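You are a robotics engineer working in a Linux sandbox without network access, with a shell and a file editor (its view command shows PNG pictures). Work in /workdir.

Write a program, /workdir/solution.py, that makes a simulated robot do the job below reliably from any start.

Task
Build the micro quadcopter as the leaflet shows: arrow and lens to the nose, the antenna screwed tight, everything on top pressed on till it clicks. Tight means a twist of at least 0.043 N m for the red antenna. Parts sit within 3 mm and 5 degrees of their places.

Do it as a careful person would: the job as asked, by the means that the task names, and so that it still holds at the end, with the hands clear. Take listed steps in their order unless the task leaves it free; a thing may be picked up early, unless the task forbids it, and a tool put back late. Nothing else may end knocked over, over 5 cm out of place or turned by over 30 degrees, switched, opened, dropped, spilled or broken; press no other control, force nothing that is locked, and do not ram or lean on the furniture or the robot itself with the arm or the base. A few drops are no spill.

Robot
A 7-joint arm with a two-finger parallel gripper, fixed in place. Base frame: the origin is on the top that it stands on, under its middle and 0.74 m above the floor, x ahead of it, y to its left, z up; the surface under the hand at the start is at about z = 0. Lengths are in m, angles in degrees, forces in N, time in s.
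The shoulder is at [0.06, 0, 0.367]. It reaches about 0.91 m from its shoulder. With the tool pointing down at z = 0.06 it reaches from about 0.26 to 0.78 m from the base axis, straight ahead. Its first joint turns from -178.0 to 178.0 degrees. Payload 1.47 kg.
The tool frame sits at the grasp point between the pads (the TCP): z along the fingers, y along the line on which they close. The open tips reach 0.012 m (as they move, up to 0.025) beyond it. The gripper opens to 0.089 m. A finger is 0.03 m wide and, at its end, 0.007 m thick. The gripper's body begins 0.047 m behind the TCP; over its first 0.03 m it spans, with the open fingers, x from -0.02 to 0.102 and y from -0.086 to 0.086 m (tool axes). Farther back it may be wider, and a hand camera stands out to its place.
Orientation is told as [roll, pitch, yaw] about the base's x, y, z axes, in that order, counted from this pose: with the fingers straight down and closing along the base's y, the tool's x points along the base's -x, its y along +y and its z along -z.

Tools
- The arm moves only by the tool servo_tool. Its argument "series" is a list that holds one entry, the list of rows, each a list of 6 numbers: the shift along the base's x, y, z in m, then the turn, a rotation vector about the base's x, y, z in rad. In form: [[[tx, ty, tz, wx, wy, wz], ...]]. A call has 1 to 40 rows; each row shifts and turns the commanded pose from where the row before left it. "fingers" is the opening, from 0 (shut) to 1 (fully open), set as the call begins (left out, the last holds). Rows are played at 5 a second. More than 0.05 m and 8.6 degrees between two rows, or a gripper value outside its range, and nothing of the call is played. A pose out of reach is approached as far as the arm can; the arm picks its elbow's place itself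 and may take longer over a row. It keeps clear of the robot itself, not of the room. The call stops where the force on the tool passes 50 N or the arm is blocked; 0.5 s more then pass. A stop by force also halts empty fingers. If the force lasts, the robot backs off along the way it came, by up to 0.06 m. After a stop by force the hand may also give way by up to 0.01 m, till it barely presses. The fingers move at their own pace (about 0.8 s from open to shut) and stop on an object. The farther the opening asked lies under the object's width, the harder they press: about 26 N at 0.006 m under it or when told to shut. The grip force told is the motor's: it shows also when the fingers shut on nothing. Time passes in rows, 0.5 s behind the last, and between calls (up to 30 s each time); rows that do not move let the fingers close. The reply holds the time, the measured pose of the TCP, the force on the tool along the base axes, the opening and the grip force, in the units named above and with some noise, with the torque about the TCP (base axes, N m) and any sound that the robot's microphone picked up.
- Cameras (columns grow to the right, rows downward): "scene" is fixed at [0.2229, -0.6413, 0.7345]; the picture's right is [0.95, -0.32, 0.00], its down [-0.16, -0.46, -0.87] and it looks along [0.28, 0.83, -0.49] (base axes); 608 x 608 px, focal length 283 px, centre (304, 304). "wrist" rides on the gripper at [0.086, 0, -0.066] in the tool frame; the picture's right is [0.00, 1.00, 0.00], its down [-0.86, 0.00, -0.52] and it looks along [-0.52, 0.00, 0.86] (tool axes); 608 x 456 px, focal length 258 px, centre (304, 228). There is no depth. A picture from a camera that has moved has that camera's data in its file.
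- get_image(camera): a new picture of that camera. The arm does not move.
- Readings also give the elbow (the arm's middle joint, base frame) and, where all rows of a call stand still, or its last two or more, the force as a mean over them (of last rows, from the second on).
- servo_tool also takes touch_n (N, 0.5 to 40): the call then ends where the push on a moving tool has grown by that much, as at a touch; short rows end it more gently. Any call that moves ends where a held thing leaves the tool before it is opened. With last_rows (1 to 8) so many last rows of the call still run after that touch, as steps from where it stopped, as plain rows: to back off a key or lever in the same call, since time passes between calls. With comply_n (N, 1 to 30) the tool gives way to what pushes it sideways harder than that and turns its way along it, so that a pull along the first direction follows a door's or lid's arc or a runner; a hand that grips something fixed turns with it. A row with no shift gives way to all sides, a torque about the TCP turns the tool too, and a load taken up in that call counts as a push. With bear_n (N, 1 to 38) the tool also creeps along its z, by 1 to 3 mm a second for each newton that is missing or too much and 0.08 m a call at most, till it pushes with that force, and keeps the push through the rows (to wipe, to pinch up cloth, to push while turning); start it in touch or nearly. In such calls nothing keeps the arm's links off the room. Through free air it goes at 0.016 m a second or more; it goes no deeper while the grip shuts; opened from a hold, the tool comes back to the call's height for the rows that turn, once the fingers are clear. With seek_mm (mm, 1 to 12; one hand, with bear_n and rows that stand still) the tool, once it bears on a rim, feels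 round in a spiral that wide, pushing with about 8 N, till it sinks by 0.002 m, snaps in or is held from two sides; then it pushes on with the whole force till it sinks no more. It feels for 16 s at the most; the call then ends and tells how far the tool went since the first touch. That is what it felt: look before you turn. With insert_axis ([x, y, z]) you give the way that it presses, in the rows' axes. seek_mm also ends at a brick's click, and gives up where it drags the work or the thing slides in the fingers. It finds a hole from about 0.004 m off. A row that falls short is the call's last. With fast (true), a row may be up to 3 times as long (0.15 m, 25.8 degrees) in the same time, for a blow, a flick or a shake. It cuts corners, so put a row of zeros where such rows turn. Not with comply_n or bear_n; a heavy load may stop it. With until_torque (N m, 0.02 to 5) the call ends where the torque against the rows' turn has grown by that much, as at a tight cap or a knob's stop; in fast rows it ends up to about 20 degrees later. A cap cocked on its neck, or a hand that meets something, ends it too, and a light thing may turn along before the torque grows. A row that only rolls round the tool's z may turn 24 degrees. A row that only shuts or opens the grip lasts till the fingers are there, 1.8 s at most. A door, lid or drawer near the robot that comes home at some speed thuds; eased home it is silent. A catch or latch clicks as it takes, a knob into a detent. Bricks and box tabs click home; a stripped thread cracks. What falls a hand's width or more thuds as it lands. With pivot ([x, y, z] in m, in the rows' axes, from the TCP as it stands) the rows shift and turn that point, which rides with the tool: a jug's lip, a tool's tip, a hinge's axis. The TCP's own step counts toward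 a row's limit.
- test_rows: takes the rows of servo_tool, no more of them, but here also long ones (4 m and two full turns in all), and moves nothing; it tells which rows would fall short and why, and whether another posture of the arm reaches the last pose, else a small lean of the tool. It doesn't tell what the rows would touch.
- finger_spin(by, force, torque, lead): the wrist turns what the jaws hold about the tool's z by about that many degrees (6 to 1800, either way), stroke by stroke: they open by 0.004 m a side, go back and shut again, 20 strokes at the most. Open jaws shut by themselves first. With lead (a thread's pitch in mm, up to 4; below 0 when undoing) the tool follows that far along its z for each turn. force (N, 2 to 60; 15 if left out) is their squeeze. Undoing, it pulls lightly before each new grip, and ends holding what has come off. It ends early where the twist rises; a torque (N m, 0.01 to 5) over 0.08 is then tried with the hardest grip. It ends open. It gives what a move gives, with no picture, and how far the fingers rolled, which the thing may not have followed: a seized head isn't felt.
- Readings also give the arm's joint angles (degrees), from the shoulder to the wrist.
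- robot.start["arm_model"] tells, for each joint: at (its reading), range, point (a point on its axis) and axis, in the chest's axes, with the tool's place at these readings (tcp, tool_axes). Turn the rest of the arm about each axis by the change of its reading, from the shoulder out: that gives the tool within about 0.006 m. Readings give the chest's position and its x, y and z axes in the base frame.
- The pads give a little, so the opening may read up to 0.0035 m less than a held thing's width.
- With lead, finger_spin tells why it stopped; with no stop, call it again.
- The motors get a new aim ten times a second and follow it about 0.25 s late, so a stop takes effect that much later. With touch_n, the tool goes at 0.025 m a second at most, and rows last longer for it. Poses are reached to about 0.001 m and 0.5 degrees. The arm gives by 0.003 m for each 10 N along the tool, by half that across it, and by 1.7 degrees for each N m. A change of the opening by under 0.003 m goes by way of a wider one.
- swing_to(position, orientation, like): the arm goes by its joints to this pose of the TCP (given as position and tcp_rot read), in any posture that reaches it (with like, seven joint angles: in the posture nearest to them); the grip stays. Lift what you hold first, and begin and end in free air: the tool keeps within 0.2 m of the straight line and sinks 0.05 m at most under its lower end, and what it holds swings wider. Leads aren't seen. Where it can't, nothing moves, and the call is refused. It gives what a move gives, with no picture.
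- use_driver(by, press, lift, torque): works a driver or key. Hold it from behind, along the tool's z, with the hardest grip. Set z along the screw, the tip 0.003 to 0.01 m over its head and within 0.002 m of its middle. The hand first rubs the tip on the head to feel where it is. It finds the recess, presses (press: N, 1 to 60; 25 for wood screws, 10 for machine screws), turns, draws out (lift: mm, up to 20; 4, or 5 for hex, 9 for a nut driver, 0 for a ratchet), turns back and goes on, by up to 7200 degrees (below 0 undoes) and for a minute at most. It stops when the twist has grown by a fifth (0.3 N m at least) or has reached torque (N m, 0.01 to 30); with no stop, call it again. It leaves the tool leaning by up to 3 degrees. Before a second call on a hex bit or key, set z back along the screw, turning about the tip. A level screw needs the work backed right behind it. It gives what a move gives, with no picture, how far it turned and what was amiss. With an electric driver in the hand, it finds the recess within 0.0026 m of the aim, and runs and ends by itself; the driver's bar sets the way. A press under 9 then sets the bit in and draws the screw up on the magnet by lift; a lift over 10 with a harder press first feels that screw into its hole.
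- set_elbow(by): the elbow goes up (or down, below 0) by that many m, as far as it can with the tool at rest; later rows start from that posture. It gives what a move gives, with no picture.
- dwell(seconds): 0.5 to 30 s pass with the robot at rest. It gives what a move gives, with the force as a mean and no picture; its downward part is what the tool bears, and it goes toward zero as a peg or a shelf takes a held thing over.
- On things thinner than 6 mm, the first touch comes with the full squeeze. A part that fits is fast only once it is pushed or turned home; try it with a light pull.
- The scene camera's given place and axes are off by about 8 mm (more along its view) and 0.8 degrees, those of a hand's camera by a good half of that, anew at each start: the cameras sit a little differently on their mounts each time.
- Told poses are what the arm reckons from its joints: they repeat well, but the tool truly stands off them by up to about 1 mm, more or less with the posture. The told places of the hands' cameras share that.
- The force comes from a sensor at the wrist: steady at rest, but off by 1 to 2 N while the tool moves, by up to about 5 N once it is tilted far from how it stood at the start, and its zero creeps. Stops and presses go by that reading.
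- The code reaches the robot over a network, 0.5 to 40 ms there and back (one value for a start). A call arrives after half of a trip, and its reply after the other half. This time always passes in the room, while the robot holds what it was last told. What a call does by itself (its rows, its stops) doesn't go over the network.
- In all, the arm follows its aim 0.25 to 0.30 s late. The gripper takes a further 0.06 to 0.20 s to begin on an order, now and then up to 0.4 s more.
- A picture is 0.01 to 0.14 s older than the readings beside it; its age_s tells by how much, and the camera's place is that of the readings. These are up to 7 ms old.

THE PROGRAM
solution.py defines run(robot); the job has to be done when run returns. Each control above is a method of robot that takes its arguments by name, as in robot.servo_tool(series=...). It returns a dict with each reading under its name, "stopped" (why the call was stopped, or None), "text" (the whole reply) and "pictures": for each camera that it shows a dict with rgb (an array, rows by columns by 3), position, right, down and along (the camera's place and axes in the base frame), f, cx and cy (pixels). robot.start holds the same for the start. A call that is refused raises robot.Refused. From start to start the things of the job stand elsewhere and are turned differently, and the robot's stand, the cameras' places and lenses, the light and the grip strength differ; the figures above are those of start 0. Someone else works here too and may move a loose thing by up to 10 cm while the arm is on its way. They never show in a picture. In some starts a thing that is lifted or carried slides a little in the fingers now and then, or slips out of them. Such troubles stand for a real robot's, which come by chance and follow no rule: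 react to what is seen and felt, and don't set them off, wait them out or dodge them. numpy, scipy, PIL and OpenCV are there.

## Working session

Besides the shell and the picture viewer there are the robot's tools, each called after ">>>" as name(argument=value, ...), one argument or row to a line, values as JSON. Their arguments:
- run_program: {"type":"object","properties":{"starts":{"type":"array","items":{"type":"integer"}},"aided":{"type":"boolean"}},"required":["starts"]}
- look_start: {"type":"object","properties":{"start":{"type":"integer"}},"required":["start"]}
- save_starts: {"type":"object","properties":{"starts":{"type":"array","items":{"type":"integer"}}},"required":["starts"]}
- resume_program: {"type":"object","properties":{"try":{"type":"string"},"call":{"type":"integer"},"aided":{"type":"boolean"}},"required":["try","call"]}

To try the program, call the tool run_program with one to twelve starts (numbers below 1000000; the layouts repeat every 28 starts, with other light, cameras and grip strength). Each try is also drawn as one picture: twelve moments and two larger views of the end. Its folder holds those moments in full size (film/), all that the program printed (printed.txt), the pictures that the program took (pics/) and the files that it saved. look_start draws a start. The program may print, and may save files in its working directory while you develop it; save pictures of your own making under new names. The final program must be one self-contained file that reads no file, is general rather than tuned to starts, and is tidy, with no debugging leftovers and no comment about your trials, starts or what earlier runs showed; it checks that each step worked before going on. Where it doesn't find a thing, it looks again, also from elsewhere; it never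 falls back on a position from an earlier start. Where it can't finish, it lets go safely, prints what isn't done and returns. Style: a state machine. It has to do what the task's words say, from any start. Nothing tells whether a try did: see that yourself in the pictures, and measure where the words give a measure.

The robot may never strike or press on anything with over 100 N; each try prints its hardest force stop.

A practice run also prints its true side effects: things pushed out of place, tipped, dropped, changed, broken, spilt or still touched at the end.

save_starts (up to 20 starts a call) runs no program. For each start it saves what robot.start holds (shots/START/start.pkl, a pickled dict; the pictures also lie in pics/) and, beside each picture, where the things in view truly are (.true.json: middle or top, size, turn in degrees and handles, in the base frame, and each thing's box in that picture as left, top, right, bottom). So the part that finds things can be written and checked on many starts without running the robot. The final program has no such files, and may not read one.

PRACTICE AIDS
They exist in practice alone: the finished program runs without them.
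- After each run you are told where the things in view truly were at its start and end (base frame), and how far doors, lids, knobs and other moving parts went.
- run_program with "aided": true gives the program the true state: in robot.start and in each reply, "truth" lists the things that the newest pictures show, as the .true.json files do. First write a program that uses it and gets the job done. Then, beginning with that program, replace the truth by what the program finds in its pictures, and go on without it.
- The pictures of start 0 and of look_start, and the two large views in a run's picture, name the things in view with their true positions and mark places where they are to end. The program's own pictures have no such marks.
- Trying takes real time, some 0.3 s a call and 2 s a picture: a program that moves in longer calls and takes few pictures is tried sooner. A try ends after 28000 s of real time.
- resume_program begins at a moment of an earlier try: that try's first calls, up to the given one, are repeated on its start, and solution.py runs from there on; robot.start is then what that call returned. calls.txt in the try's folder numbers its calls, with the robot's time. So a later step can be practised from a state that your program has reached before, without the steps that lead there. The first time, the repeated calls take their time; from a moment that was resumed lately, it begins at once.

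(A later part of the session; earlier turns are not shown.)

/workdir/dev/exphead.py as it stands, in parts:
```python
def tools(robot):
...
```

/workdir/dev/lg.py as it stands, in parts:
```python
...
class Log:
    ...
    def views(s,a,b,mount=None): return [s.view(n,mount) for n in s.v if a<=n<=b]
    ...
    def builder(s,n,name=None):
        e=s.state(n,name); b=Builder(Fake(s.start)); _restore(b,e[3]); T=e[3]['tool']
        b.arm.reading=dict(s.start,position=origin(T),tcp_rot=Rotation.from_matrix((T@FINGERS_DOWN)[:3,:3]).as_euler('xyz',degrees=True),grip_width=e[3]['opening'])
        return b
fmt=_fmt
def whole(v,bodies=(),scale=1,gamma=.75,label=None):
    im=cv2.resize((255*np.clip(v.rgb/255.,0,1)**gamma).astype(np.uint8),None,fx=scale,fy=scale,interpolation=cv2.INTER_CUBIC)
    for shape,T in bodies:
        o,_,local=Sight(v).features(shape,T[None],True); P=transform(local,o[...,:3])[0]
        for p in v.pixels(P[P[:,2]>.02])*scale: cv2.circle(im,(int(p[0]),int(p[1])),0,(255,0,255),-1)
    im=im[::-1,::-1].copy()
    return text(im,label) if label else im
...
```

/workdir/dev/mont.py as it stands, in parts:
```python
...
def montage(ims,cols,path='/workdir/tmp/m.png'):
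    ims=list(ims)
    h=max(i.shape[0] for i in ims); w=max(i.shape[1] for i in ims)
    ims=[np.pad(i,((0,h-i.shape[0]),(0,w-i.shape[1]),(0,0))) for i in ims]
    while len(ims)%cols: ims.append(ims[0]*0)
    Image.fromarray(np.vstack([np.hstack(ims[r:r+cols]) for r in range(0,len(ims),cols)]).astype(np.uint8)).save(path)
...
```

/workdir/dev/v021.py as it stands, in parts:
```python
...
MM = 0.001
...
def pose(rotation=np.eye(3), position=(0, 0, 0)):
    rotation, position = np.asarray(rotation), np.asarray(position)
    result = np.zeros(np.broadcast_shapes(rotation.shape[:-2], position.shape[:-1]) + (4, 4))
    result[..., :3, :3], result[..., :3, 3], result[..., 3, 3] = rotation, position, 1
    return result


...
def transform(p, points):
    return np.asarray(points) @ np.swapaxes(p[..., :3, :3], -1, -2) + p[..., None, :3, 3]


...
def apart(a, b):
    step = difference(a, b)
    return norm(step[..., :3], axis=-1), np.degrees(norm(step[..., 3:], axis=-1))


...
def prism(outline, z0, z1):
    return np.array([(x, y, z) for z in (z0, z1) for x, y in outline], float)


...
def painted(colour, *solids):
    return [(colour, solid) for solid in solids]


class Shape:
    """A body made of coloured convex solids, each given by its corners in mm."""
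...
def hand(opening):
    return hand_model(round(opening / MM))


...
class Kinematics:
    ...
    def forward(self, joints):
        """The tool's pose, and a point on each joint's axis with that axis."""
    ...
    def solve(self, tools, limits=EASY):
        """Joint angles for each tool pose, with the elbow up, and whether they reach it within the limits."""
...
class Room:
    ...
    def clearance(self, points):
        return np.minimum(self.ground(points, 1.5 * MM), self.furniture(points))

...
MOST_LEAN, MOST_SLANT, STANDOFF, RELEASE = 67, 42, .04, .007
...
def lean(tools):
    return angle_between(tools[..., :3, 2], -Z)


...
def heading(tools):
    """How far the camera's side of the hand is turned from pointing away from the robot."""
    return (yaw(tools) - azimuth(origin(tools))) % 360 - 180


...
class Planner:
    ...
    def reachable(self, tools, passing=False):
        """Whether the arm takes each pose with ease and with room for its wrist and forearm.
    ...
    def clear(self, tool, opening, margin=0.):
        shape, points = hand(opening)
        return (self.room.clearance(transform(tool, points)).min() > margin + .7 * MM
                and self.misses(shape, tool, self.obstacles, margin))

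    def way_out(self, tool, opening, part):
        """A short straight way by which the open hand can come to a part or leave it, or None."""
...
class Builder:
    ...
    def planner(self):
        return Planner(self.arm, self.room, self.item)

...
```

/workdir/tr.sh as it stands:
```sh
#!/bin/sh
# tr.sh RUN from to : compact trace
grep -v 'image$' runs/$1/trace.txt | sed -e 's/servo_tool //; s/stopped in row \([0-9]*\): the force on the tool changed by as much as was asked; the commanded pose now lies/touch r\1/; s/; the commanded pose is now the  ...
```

View /workdir/runs/021_start17/film.png

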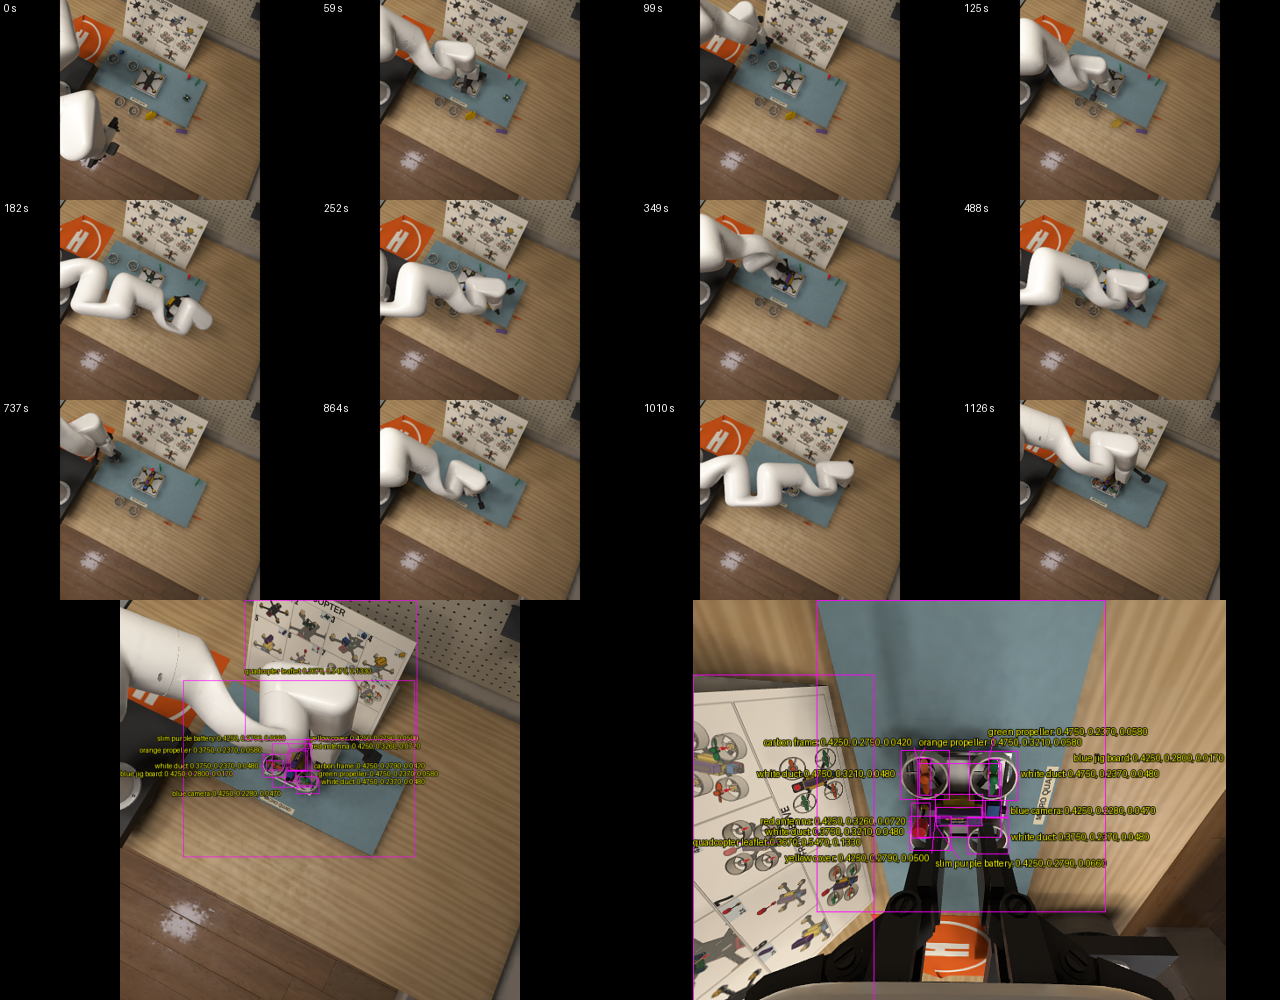

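```bash
cd /workdir && ./tr.sh 021_start4 107 242 200 | grep -v set_elbow | awk '/inspect/{s=1} /== grip/{s=0} !s || /==/' | cut -c1-190
```

```text
  #107 t=156.5 4 p=[0.4249,0.2322,0.1093] rot=[-0.8,1.5,-90.1] F=[0.1,-0.4,-0.2] w=0.0252 g=0.2 j=[10,19,21,137,-12,26,-50]
== check #107 t=156.5 tries=0 built=1 camera (425.1,233.6,37.8) tilt 0.3 yaw -0.4 score 0.76
  on_seat True clicked=True score 0.83 off (0.2,-0.0,0.6) tilt 0.1 yaw -1.1
== choose #108 t=156.5 tries=0 built=2 
== inspect #108 t=156.5 tries=0 built=2 cover (686.6,428.4,10.0) tilt 32.0 yaw 110.8 score 0.71
== grip #114 t=164.1 tries=0 built=2 cover (688.8,429.3,5.6) tilt 30.2 yaw -75.0 score 0.71
  grip_for 0.8s direct=False w=62.8 open=80.8 lean=53 slant=81 heading=61 at=[13.  -6.9 32.9]
  #115 t=166.4 1 {fingers: 0.909} p=[0.6669,0.4176,0.0968] rot=[-19.6,3.8,134.3] F=[0.0,-0.2,-0.2] w=0.0808 g=0.1 j=[41,58,-9,74,13,28,72]
  #117 t=173.3 31 p=[0.676,0.4013,0.0645] rot=[20.0,49.7,-74.8] F=[0.0,-0.4,0.0] w=0.0808 g=0.0 j=[-14,89,60,78,-26,17,-82]
  confirm True (688.7,429.2,5.5) tilt 30.0 yaw -74.8
  #120 t=175.6 8 {touch_n: 4} p=[0.6809,0.4319,0.0404] rot=[19.9,49.7,-74.9] F=[0.1,-0.4,-0.1] w=0.0808 g=0.1 j=[-7,94,60,68,-25,19,-84]
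  #121 t=177.3 1 {fingers: 0.0} p=[0.681,0.4319,0.0406] rot=[20.0,49.7,-74.9] F=[0.0,-0.2,0.0] w=0.0664 g=22.3 j=[-7,94,60,68,-25,18,-84]
  #122 t=178.4 1 {fingers: 0.909} p=[0.681,0.4319,0.0405] rot=[20.0,49.7,-74.9] F=[0.0,-0.4,0.0] w=0.0812 g=0.1 j=[-7,94,60,68,-25,18,-84]
  #123 t=179.8 4 p=[0.6743,0.4009,0.0644] rot=[20.0,49.7,-74.9] F=[0.0,-0.4,0.1] w=0.0812 g=0.0 j=[-14,89,60,79,-26,17,-82]
  !! grip: the fingers missed the cover
== choose #123 t=179.8 tries=1 built=2 cover (688.7,429.2,5.5) tilt 30.0 yaw -74.8 score 0.71
== inspect #123 t=179.8 tries=1 built=2 cover (688.7,429.2,5.5) tilt 30.0 yaw -74.8 score 0.71
== grip #131 t=192.2 tries=1 built=2 cover (688.3,428.8,6.3) tilt 30.2 yaw -75.0 score 0.71
  grip_for 0.8s direct=False w=62.8 open=80.8 lean=62 slant=90 heading=59 at=[13.  -6.9 30.5]
  #132 t=194.3 1 {fingers: 0.909} p=[0.6679,0.4172,0.0926] rot=[-19.9,3.5,134.8] F=[0.1,0.0,-0.4] w=0.0808 g=0.0 j=[50,62,-22,73,34,31,60]
  #134 t=201.2 31 p=[0.6772,0.3938,0.0589] rot=[19.8,59.7,-75.2] F=[0.4,-0.3,-0.3] w=0.0808 g=0.0 j=[-13,87,57,77,14,20,-115]
  confirm True (688.0,428.8,5.9) tilt 30.7 yaw -74.6
  #137 t=203.7 9 {touch_n: 4} p=[0.6818,0.4304,0.0386] rot=[19.2,59.2,-75.6] F=[0.0,-0.4,-0.1] w=0.0808 g=0.1 j=[-5,91,56,66,14,21,-113]
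  #138 t=204.4 1 {touch_n: 4} p=[0.681,0.4303,0.0383] rot=[19.2,59.2,-75.6] F=[0.2,-0.3,-0.4] w=0.0808 g=0.0 j=[-5,91,56,67,14,21,-113]
  #139 t=206.1 1 {fingers: 0.0} p=[0.6812,0.4309,0.0386] rot=[19.3,59.2,-75.6] F=[0.1,-0.6,-0.3] w=0.0664 g=21.7 j=[-5,91,56,67,14,21,-113]
  #140 t=207.2 1 {fingers: 0.909} p=[0.6812,0.4309,0.0385] rot=[19.3,59.2,-75.6] F=[0.1,-0.6,-0.3] w=0.0812 g=0.0 j=[-5,91,56,67,14,21,-113]
  #141 t=208.8 4 p=[0.6764,0.3963,0.0578] rot=[19.3,59.2,-75.6] F=[0.3,-0.4,-0.7] w=0.0812 g=0.1 j=[-12,87,57,76,14,20,-114]
  !! grip: the fingers missed the cover
== choose #141 t=208.8 tries=2 built=2 cover (688.0,428.8,5.9) tilt 30.7 yaw -74.6 score 0.71
== inspect #141 t=208.8 tries=2 built=2 cover (688.0,428.8,5.9) tilt 30.7 yaw -74.6 score 0.71
== grip #149 t=221.2 tries=2 built=2 cover (687.5,430.0,5.9) tilt 30.0 yaw 105.3 score 0.70
  grip_for 0.8s direct=False w=62.8 open=80.8 lean=62 slant=90 heading=59 at=[-15.    6.9  30.5]
  #150 t=223.3 1 {fingers: 0.909} p=[0.6662,0.4166,0.0927] rot=[-19.6,3.3,134.5] F=[0.1,-0.1,-0.2] w=0.0808 g=0.1 j=[51,62,-23,73,35,32,60]
  #153 t=231.4 32 p=[0.6748,0.3967,0.0577] rot=[20.3,60.1,-74.2] F=[0.1,-0.3,-0.1] w=0.0808 g=0.1 j=[-17,95,65,77,-10,20,-100]
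  confirm True (687.1,430.6,5.3) tilt 29.3 yaw 105.3
  #156 t=233.7 8 {touch_n: 4} p=[0.6799,0.431,0.0389] rot=[20.7,60.5,-74.0] F=[0.0,-0.7,-0.5] w=0.0808 g=0.1 j=[-10,99,66,67,-10,21,-102]
  #157 t=235.3 1 {fingers: 0.0} p=[0.6795,0.431,0.0389] rot=[20.8,60.5,-74.0] F=[0.5,-0.8,0.1] w=0.0664 g=21.4 j=[-10,99,66,67,-10,21,-102]
  #158 t=236.3 1 {fingers: 0.909} p=[0.6795,0.431,0.0389] rot=[20.8,60.5,-74.0] F=[0.2,-0.2,-0.4] w=0.0812 g=0.0 j=[-10,99,66,67,-10,21,-102]
  #159 t=238.0 5 p=[0.6746,0.3963,0.0577] rot=[20.8,60.5,-74.0] F=[0.5,-0.7,-0.3] w=0.0812 g=0.0 j=[-18,95,65,77,-10,20,-101]
  !! grip: the fingers missed the cover
== choose #159 t=238.0 tries=3 built=2 cover (687.1,430.6,5.3) tilt 29.3 yaw 105.3 score 0.70
== inspect #159 t=238.0 tries=3 built=2 cover (687.1,430.6,5.3) tilt 29.3 yaw 105.3 score 0.70
== grip #167 t=250.6 tries=3 built=2 cover (686.1,429.7,6.6) tilt 30.3 yaw -73.6 score 0.69
  grip_for 0.8s direct=False w=62.8 open=88.8 lean=62 slant=90 heading=60 at=[17.  -6.9 30.5]
  #168 t=252.5 1 {fingers: 0.999} p=[0.6652,0.4179,0.0925] rot=[-19.6,3.3,134.3] F=[0.2,-0.4,-0.2] w=0.0888 g=0.0 j=[50,61,-22,73,34,31,61]
  #170 t=259.4 31 p=[0.6739,0.4279,0.081] rot=[19.4,59.9,-74.2] F=[0.1,-0.4,-0.1] w=0.0888 g=0.1 j=[-7,83,55,74,20,21,-115]
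  confirm True (685.9,429.7,6.4) tilt 30.0 yaw -73.5
  #173 t=261.9 9 {touch_n: 4} p=[0.6797,0.4287,0.0412] rot=[19.2,59.8,-74.4] F=[0.0,-0.1,-0.4] w=0.0888 g=0.0 j=[-4,89,54,66,19,24,-117]
  #174 t=263.6 1 {fingers: 0.0} p=[0.6804,0.4279,0.0422] rot=[19.7,59.9,-74.2] F=[1.0,-0.6,2.6] w=0.058 g=22.4 j=[-5,89,54,66,19,23,-117]
  #175 t=264.7 1 {fingers: 0.999} p=[0.6802,0.4283,0.0414] rot=[19.7,59.9,-73.9] F=[-0.2,-0.4,-0.2] w=0.0888 g=0.0 j=[-5,90,54,66,19,24,-117]
  #176 t=266.2 5 p=[0.6728,0.428,0.0808] rot=[19.7,59.9,-73.9] F=[-0.1,-0.6,-0.3] w=0.0888 g=0.1 j=[-8,84,55,74,20,21,-115]
  !! grip: the fingers missed the cover
== choose #176 t=266.2 tries=4 built=2 cover (685.9,429.7,6.4) tilt 30.0 yaw -73.5 score 0.69
== inspect #176 t=266.2 tries=4 built=2 cover (685.9,429.7,6.4) tilt 30.0 yaw -73.5 score 0.69
== grip #184 t=278.6 tries=4 built=2 cover (690.0,433.0,6.3) tilt 29.9 yaw -72.9 score 0.70
  grip_for 0.8s direct=False w=62.8 open=80.8 lean=44 slant=71 heading=65 at=[12.  -6.9 31.3]
  #185 t=280.7 1 {fingers: 0.909} p=[0.664,0.4175,0.0936] rot=[-19.7,3.4,134.2] F=[0.3,-0.3,-0.1] w=0.0808 g=0.0 j=[51,61,-23,74,34,31,61]
  #187 t=287.3 29 p=[0.6748,0.4084,0.0684] rot=[20.1,40.0,-72.8] F=[0.0,-0.2,-0.2] w=0.0808 g=0.0 j=[0,72,41,78,7,16,-98]
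  confirm True (689.8,433.2,5.8) tilt 29.9 yaw -72.8
  #190 t=289.8 9 {touch_n: 4} p=[0.6804,0.4359,0.0393] rot=[20.0,40.0,-72.9] F=[0.3,-0.3,-0.2] w=0.0808 g=0.0 j=[6,79,39,68,6,18,-97]
  #191 t=290.5 1 {touch_n: 4} p=[0.6817,0.4353,0.0397] rot=[20.3,40.2,-72.4] F=[0.1,-0.5,0.0] w=0.0808 g=0.0 j=[6,79,40,68,6,18,-98]
  #192 t=292.6 1 {fingers: 0.0} p=[0.6816,0.4354,0.0402] rot=[20.4,40.3,-72.2] F=[-0.4,-0.5,2.2] w=0.0592 g=21.4 j=[6,79,40,68,6,18,-98]
  #193 t=293.8 1 {fingers: 0.909} p=[0.6815,0.436,0.0397] rot=[20.4,40.3,-72.2] F=[0.2,-0.5,-0.3] w=0.0808 g=0.0 j=[6,79,40,68,6,18,-98]
  #194 t=295.1 4 p=[0.6747,0.4084,0.0678] rot=[20.4,40.3,-72.3] F=[0.3,-0.1,-0.4] w=0.0808 g=0.1 j=[0,73,42,78,7,16,-99]
  !! grip: the fingers missed the cover
== choose #194 t=295.1 tries=5 built=2 cover (689.8,433.2,5.8) tilt 29.9 yaw -72.8 score 0.70
== inspect #194 t=295.1 tries=5 built=2 cover (689.8,433.2,5.8) tilt 29.9 yaw -72.8 score 0.70
== grip #200 t=304.5 tries=5 built=2 cover (693.3,436.1,6.1) tilt 30.1 yaw 110.4 score 0.71
  grip_for 0.8s direct=False w=62.8 open=80.8 lean=36 slant=62 heading=-110 at=[-9.7  6.9 37.6]
  #201 t=306.6 1 {fingers: 0.909} p=[0.6679,0.4207,0.0928] rot=[-19.8,3.5,134.3] F=[0.2,-0.3,-0.1] w=0.0808 g=0.0 j=[49,62,-21,72,31,31,63]
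  #203 t=309.9 13 p=[0.6765,0.4199,0.0766] rot=[-20.2,-29.8,110.9] F=[0.4,-0.6,-0.7] w=0.0808 g=0.2 j=[31,63,-1,71,54,31,62]
  confirm True (693.0,436.6,5.2) tilt 29.7 yaw 110.6
  #206 t=312.4 9 {touch_n: 4} p=[0.6817,0.4436,0.0419] rot=[-20.3,-30.2,110.5] F=[0.5,-0.2,-0.5] w=0.0808 g=0.1 j=[33,72,-1,61,53,30,65]
  #207 t=313.2 1 {touch_n: 4} p=[0.683,0.4434,0.0429] rot=[-20.3,-30.2,111.1] F=[0.3,-0.5,-0.1] w=0.0808 g=0.1 j=[32,72,-1,60,53,31,65]
  #208 t=314.7 1 {fingers: 0.0} p=[0.684,0.4462,0.0495] rot=[-21.2,-30.4,111.7] F=[-2.2,0.1,6.1] w=0.0127 g=21.9 j=[32,71,-1,61,53,30,64]
  #209 t=316.7 1 {fingers: 0.909} p=[0.6836,0.4459,0.0495] rot=[-21.3,-30.3,111.8] F=[0.6,-0.2,-0.2] w=0.0808 g=0.1 j=[32,71,-1,61,53,30,64]
  #210 t=318.1 4 p=[0.6765,0.4209,0.0753] rot=[-20.1,-30.3,110.7] F=[0.2,-0.4,-0.4] w=0.0808 g=0.1 j=[31,63,0,70,54,30,62]
  !! grip: the fingers missed the cover
== choose #210 t=318.1 tries=6 built=2 cover (693.0,436.6,5.2) tilt 29.7 yaw 110.6 score 0.71
== inspect #210 t=318.1 tries=6 built=2 cover (693.0,436.6,5.2) tilt 29.7 yaw 110.6 score 0.71
== grip #216 t=325.0 tries=6 built=2 cover (716.7,439.9,-0.0) tilt 0.0 yaw -90.6 score 0.77
  grip_for 0.7s direct=False w=38.4 open=64.4 lean=28 slant=28 heading=-30 at=[ 8.2 12.6 37.4]
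  #217 t=327.3 1 {fingers: 0.724} p=[0.6707,0.424,0.0922] rot=[-19.7,3.5,134.5] F=[0.4,-0.2,0.1] w=0.0648 g=0.1 j=[48,62,-20,70,30,32,64]
  #219 t=331.7 15 p=[0.7315,0.419,0.0769] rot=[-20.2,20.0,179.1] F=[0.1,-0.3,0.0] w=0.0648 g=0.0 j=[33,71,-3,56,21,26,13]
  confirm True (716.7,440.0,-0.0) tilt 0.0 yaw -90.7
  #222 t=335.0 9 {touch_n: 4} p=[0.729,0.431,0.0368] rot=[-20.2,20.0,179.1] F=[0.3,-0.3,0.5] w=0.0648 g=0.2 j=[34,80,-3,48,20,26,15]
  #223 t=336.9 1 {fingers: 0.0} p=[0.7299,0.4314,0.0403] rot=[-19.9,20.2,179.2] F=[0.4,-0.6,3.2] w=0.0336 g=22.0 j=[34,79,-4,48,20,27,15]
  #224 t=338.3 1 {fingers: 0.724} p=[0.7286,0.4305,0.0367] rot=[-19.9,20.2,179.2] F=[0.2,-0.2,-0.1] w=0.0644 g=0.2 j=[34,79,-3,48,20,26,15]
  #225 t=339.8 5 p=[0.7303,0.4183,0.0745] rot=[-19.9,20.2,179.2] F=[0.2,-0.3,-0.2] w=0.0644 g=0.0 j=[33,71,-3,57,20,26,13]
  !! grip: the fingers missed the cover
== choose #225 t=339.8 tries=7 built=2 cover (716.7,440.0,-0.0) tilt 0.0 yaw -90.7 score 0.77
== inspect #225 t=339.8 tries=7 built=2 cover (716.7,440.0,-0.0) tilt 0.0 yaw -90.7 score 0.77
== grip #231 t=345.7 tries=7 built=2 cover (717.1,442.0,0.0) tilt 0.0 yaw -87.5 score 0.72
  grip_for 0.8s direct=False w=38.4 open=64.4 lean=28 slant=28 heading=-27 at=[ 8.2 12.6 37.4]
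  #232 t=348.0 1 {fingers: 0.724} p=[0.6959,0.4223,0.0887] rot=[-19.7,3.6,134.3] F=[0.3,-0.3,-0.3] w=0.064 g=0.1 j=[46,68,-21,61,30,36,64]
  #234 t=351.8 15 p=[0.7323,0.4208,0.0752] rot=[-20.1,20.1,-177.4] F=[0.3,-0.5,-0.2] w=0.064 g=0.2 j=[32,73,-2,54,22,28,8]
  confirm True (717.0,441.9,0.0) tilt 0.0 yaw -87.6
  #237 t=354.3 9 {touch_n: 4} p=[0.7306,0.4335,0.0376] rot=[-20.1,20.1,-177.3] F=[0.6,-0.1,0.0] w=0.064 g=0.0 j=[33,81,-2,45,21,29,10]
  #238 t=356.2 1 {fingers: 0.0} p=[0.7314,0.4344,0.0408] rot=[-20.3,20.2,-177.4] F=[-0.9,-0.7,2.8] w=0.0332 g=21.4 j=[33,81,-2,45,21,29,10]
  #239 t=357.3 1 {fingers: 0.724} p=[0.7299,0.4337,0.0367] rot=[-19.8,20.1,-177.2] F=[0.0,-0.1,-0.2] w=0.0648 g=0.2 j=[33,81,-3,44,21,29,11]
  #240 t=358.7 4 p=[0.7324,0.4205,0.0754] rot=[-20.0,19.8,-177.8] F=[-0.2,-0.8,-0.5] w=0.0648 g=0.1 j=[32,73,-2,54,22,29,9]
  !! grip: the fingers missed the cover
== finish #240 t=358.7 tries=8 built=2 cover (717.0,441.9,0.0) tilt 0.0 yaw -87.6 score 0.72
  #242 t=362.3 15 p=[0.5061,0.3007,0.2387] rot=[0.3,0.1,-164.9] F=[0.1,-0.5,-0.2] w=0.0648 g=0.0 j=[46,19,-13,109,5,53,16]
```

```bash
cd /workdir && cat > tmp/d8.py <<'EOF'
import sys; sys.path.insert(0,'/workdir/dev')
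from lg import *
L=Log('021_start4'); b=L.builder(114,'grip'); room=b.room; print(fmt(room.leaflet),fmt(room.jig))
V=L.views(108,118)+L.views(210,216)
lf=Shape(painted('white',prism([(-96.5,0),(96.5,0),(0,265)],-210,210)[:,[2,0,1]]))
ims=[whole(v,[(lf,room.leaflet)],1) for v in V[:2]+V[-2:]]
montage(ims,2)
EOF
python tmp/d8.py
```

```text
(413.9,534.6,-0.0) tilt 0.0 yaw 0.5 (425.4,279.6,26.0) tilt 0.0 yaw -0.1
```

View /workdir/tmp/m.png

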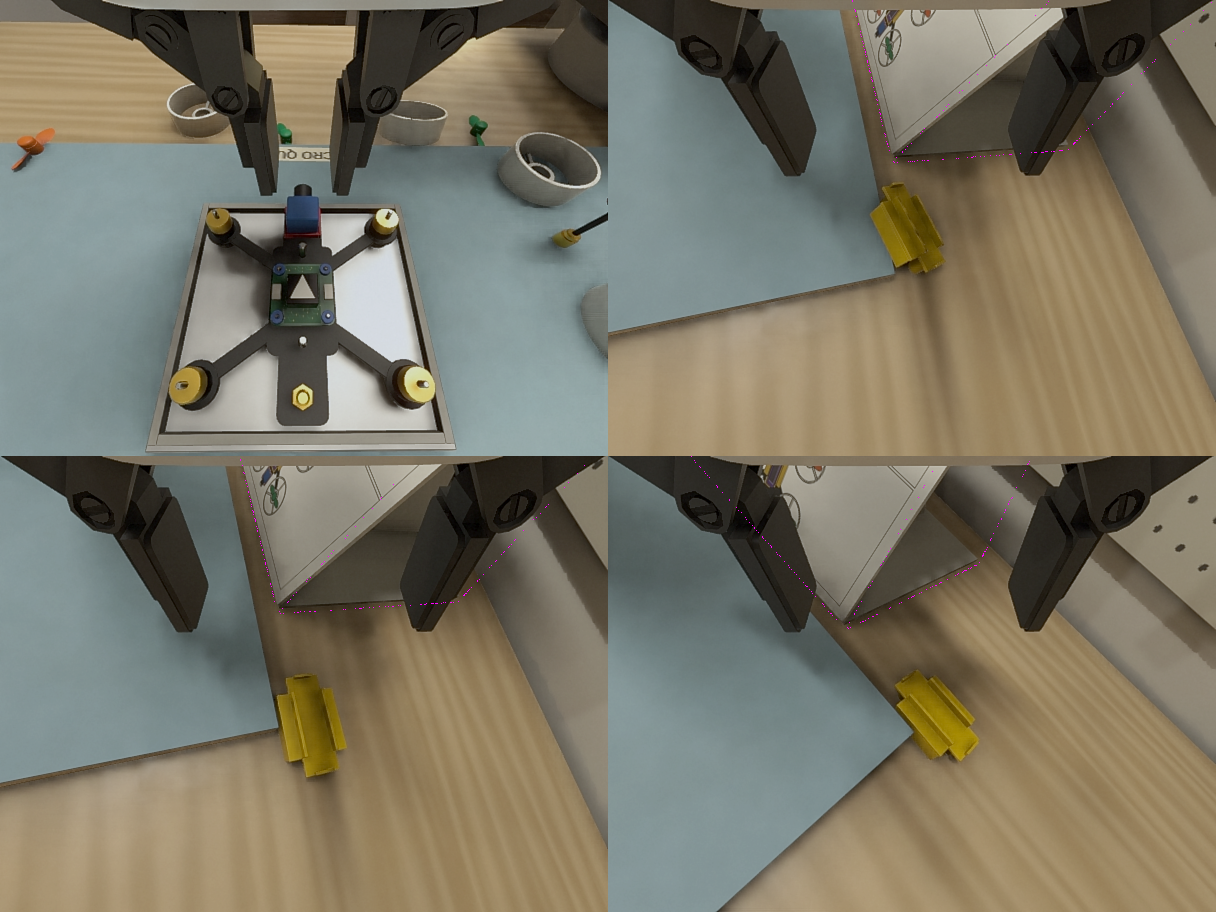

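```bash
cd /workdir && cat > tmp/d9.py <<'EOF'
import sys; sys.path.insert(0,'/workdir/dev')
from lg import *
import collections
def why(b):
    P=b.planner(); item=b.item; print(item.kind.name,fmt(item.pose))
    for pinch in item.kind.pinches:
        T=item.pose@pinch.tools; k=lean(T)<MOST_LEAN; n0=k.sum(); T=T[k]; G=pinch.tools[k]
        k=P.room.clearance(transform(T,hand(pinch.width)[0].corners)).min(1)>.7*MM; n1=k.sum(); T=T[k]; G=G[k]
        if not len(T): print(pinch.width,n0,n1); continue
        j,e=P.arm.kinematics.solve(T); r=P.reachable(T); rp=P.reachable(T,True)
        c=np.array([P.clear(t,pinch.width) for t in T]); w=np.array([cc and any(P.way_out(t,pinch.width+g,item) is not None for g in (.016,.011,.007)) for t,cc in zip(T,c)])
        print(pinch.width,'lean ok',n0,'corners',n1,'ik',e.sum(),'reach',r.sum(),'passing',rp.sum(),'clear',c.sum(),'way',w.sum(),'way&ik',(w&e).sum(),'way&pass',(w&rp).sum(),'way&reach',(w&r).sum())
        seen=set()
        for i in np.nonzero(w)[0]:
            key=(round(lean(T[i])/5),round(heading(T[i])/10))
            if key not in seen: seen.add(key); print('     lean',round(lean(T[i])),'head',round(heading(T[i])),j[i].round(),e[i],rp[i],r[i],'err',apart(P.arm.kinematics.forward(j[i:i+1])[0][0],T[i])[0].round(3))
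if __name__=='__main__':
    L=Log(sys.argv[1])
    for n in sys.argv[2:]: why(L.builder(int(n),'grip'))
EOF
python tmp/d9.py 021_start4 114 216
```

```text
cover (688.8,429.3,5.6) tilt 30.2 yaw -75.0
0.0384 lean ok 546 corners 10 ik 0 reach 0 passing 0 clear 10 way 0 way&ik 0 way&pass 0 way&reach 0
0.0628 lean ok 546 corners 99 ik 0 reach 0 passing 0 clear 83 way 78 way&ik 0 way&pass 0 way&reach 0
     lean 30 head 70 [ 26.  99.  19.   5.  10.  71. -86.] False False False err 0.023
     lean 40 head 71 [ 17.  88.  27.  33.  14.  58. -95.] False False False err 0.017
     lean 50 head 71 [  15.   92.   30.   28.   21.   62. -102.] False False False err 0.018
     lean 60 head 71 [  12.   92.   30.   32.   32.   63. -110.] False False False err 0.026
     lean 40 head -109 [18. 90. 28. 28. 13. 60. 86.] False False False err 0.015
     lean 30 head -110 [ 27. 102.  23.   1.   7.  72.  95.] False False False err 0.025
     lean 20 head -110 [ 27.  90.  14.  20.   5.  66. 100.] False False False err 0.021
     lean 10 head -110 [ 31.  90.   6.  18.   3.  69. 105.] False False False err 0.029
     lean 0 head -110 [ 35.  90.  -0.  16.  -0.  73. 110.] False False False err 0.042
0.0384 lean ok 182 corners 9 ik 0 reach 0 passing 0 clear 9 way 0 way&ik 0 way&pass 0 way&reach 0
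0.0384 182 0
cover (716.7,439.9,-0.0) tilt 0.0 yaw -90.6
0.0384 lean ok 546 corners 37 ik 0 reach 0 passing 0 clear 0 way 0 way&ik 0 way&pass 0 way&reach 0
0.0628 lean ok 546 corners 153 ik 0 reach 0 passing 0 clear 123 way 117 way&ik 0 way&pass 0 way&reach 0
     lean 10 head 56 [ 36.  91.  -4.  13.  -3.  81. -53.] False False False err 0.086
     lean 0 head 56 [ 34.  91.  -0.  15.   0.  73. -56.] False False False err 0.067
     lean 10 head 55 [ 31.  91.   5.  16.   3.  66. -59.] False False False err 0.052
     lean 20 head 56 [ 27.  91.  14.  21.   3.  59. -66.] False False False err 0.026
     lean 30 head 56 [ 21.  86.  21.  34.   9.  49. -74.] False False False err 0.016
     lean 40 head 56 [ 22.  97.  23.  17.  18.  54. -83.] False False False err 0.005
     lean 50 head 56 [ 19.  96.  26.  22.  29.  51. -93.] False False False err 0.001
     lean 60 head 56 [  15.   99.   33.   23.   35.   52. -103.] False False False err 0.002
     lean 0 head -124 [ 34.  91.  -0.  15.   0.  73. 124.] False False False err 0.067
     lean 10 head -124 [ 36.  91.  -4.  13.  -3.  81. 127.] False False False err 0.086
     lean 40 head -124 [22. 97. 24. 17. 18. 54. 98.] False False False err 0.006
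     lean 30 head -124 [ 20.  84.  21.  38.   8.  47. 105.] False False False err 0.018
     lean 20 head -124 [ 27.  91.  14.  21.   3.  59. 114.] False False False err 0.026
     lean 10 head -125 [ 31.  91.   5.  16.   3.  66. 121.] False False False err 0.051
0.0384 lean ok 182 corners 2 ik 0 reach 0 passing 0 clear 0 way 0 way&ik 0 way&pass 0 way&reach 0
0.0384 lean ok 182 corners 63 ik 0 reach 0 passing 0 clear 61 way 61 way&ik 0 way&pass 0 way&reach 0
     lean 50 head -33 [ 24.  94.  10.   4.   6. 114.  31.] False False False err 0.237
     lean 40 head -33 [ 26.  93.   8.   5.   6. 108.  30.] False False False err 0.216
     lean 30 head -33 [ 28.  93.   6.   7.   5. 101.  30.] False False False err 0.186
     lean 20 head -34 [29. 92.  5.  9.  4. 93. 31.] False False False err 0.152
     lean 10 head -33 [31. 92.  2. 11.  2. 84. 32.] False False False err 0.12
     lean 0 head -34 [33. 92. -0. 13.  0. 74. 34.] False False False err 0.084
     lean 0 head 147 [  33.   92.   -0.   13.    0.   74. -147.] False False False err 0.089
     lean 10 head 147 [  31.   92.    2.   11.    2.   84. -148.] False False False err 0.12
     lean 20 head 146 [  29.   92.    5.    9.    4.   93. -149.] False False False err 0.152
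     lean 30 head 147 [  28.   93.    6.    7.    5.  101. -150.] False False False err 0.186
     lean 40 head 147 [  26.   93.    8.    5.    6.  108. -150.] False False False err 0.216
     lean 50 head 147 [  24.   94.   10.    4.    6.  114. -149.] False False False err 0.242
     lean 60 head 147 [  23.   95.   12.    3.    7.  119. -149.] False False False err 0.266
```

```bash
cd /workdir && ls && wc -l src/*.py && ls runs 2>/dev/null | tail -20; cat build.sh mk.sh tr.sh
```

```text
build.sh
dev
mk.sh
pics
runs
shots
solution.py
src
start0
tmp
tr.sh
  310 src/a_geometry.py
   69 src/b_models.py
  255 src/c_vision.py
   93 src/d_search.py
  156 src/e_arm.py
  116 src/f_parts.py
  284 src/g_room.py
  291 src/h_planner.py
  450 src/i_builder.py
 2024 total
015_start21
015_start27
015_start6
015_start8
016_start6
017_start6
018_start6
019_start6
020_start17
020_start2
020_start3
020_start7
021_start11
021_start12
021_start14
021_start17
021_start2
021_start25
021_start4
021_start9
#!/bin/sh
cd /workdir; cat src/[a-z]_*.py > dev/prog.py
#!/bin/sh
# traced development build
cd /workdir; ./build.sh; cat dev/prog.py dev/trace.py > solution.py; python -c "import solution"
#!/bin/sh
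# tr.sh RUN from to : compact trace
grep -v 'image$' runs/$1/trace.txt | sed -e 's/servo_tool //; s/stopped in row \([0-9]*\): the force on the tool changed by as much as was asked; the commanded pose now lies/touch r\1/; s/; the commanded pose is now the measured one//; s/ *{} */ /; s/, /,/g' -e "s/'//g" | awk -v a=$2 -v b=$3 '{ if (match($0,/#[0-9]+/)) n=substr($0,RSTART+1,RLENGTH-1)+0; if (n>=a && n<=b) print }' | cut -c1-${4:-200}
```

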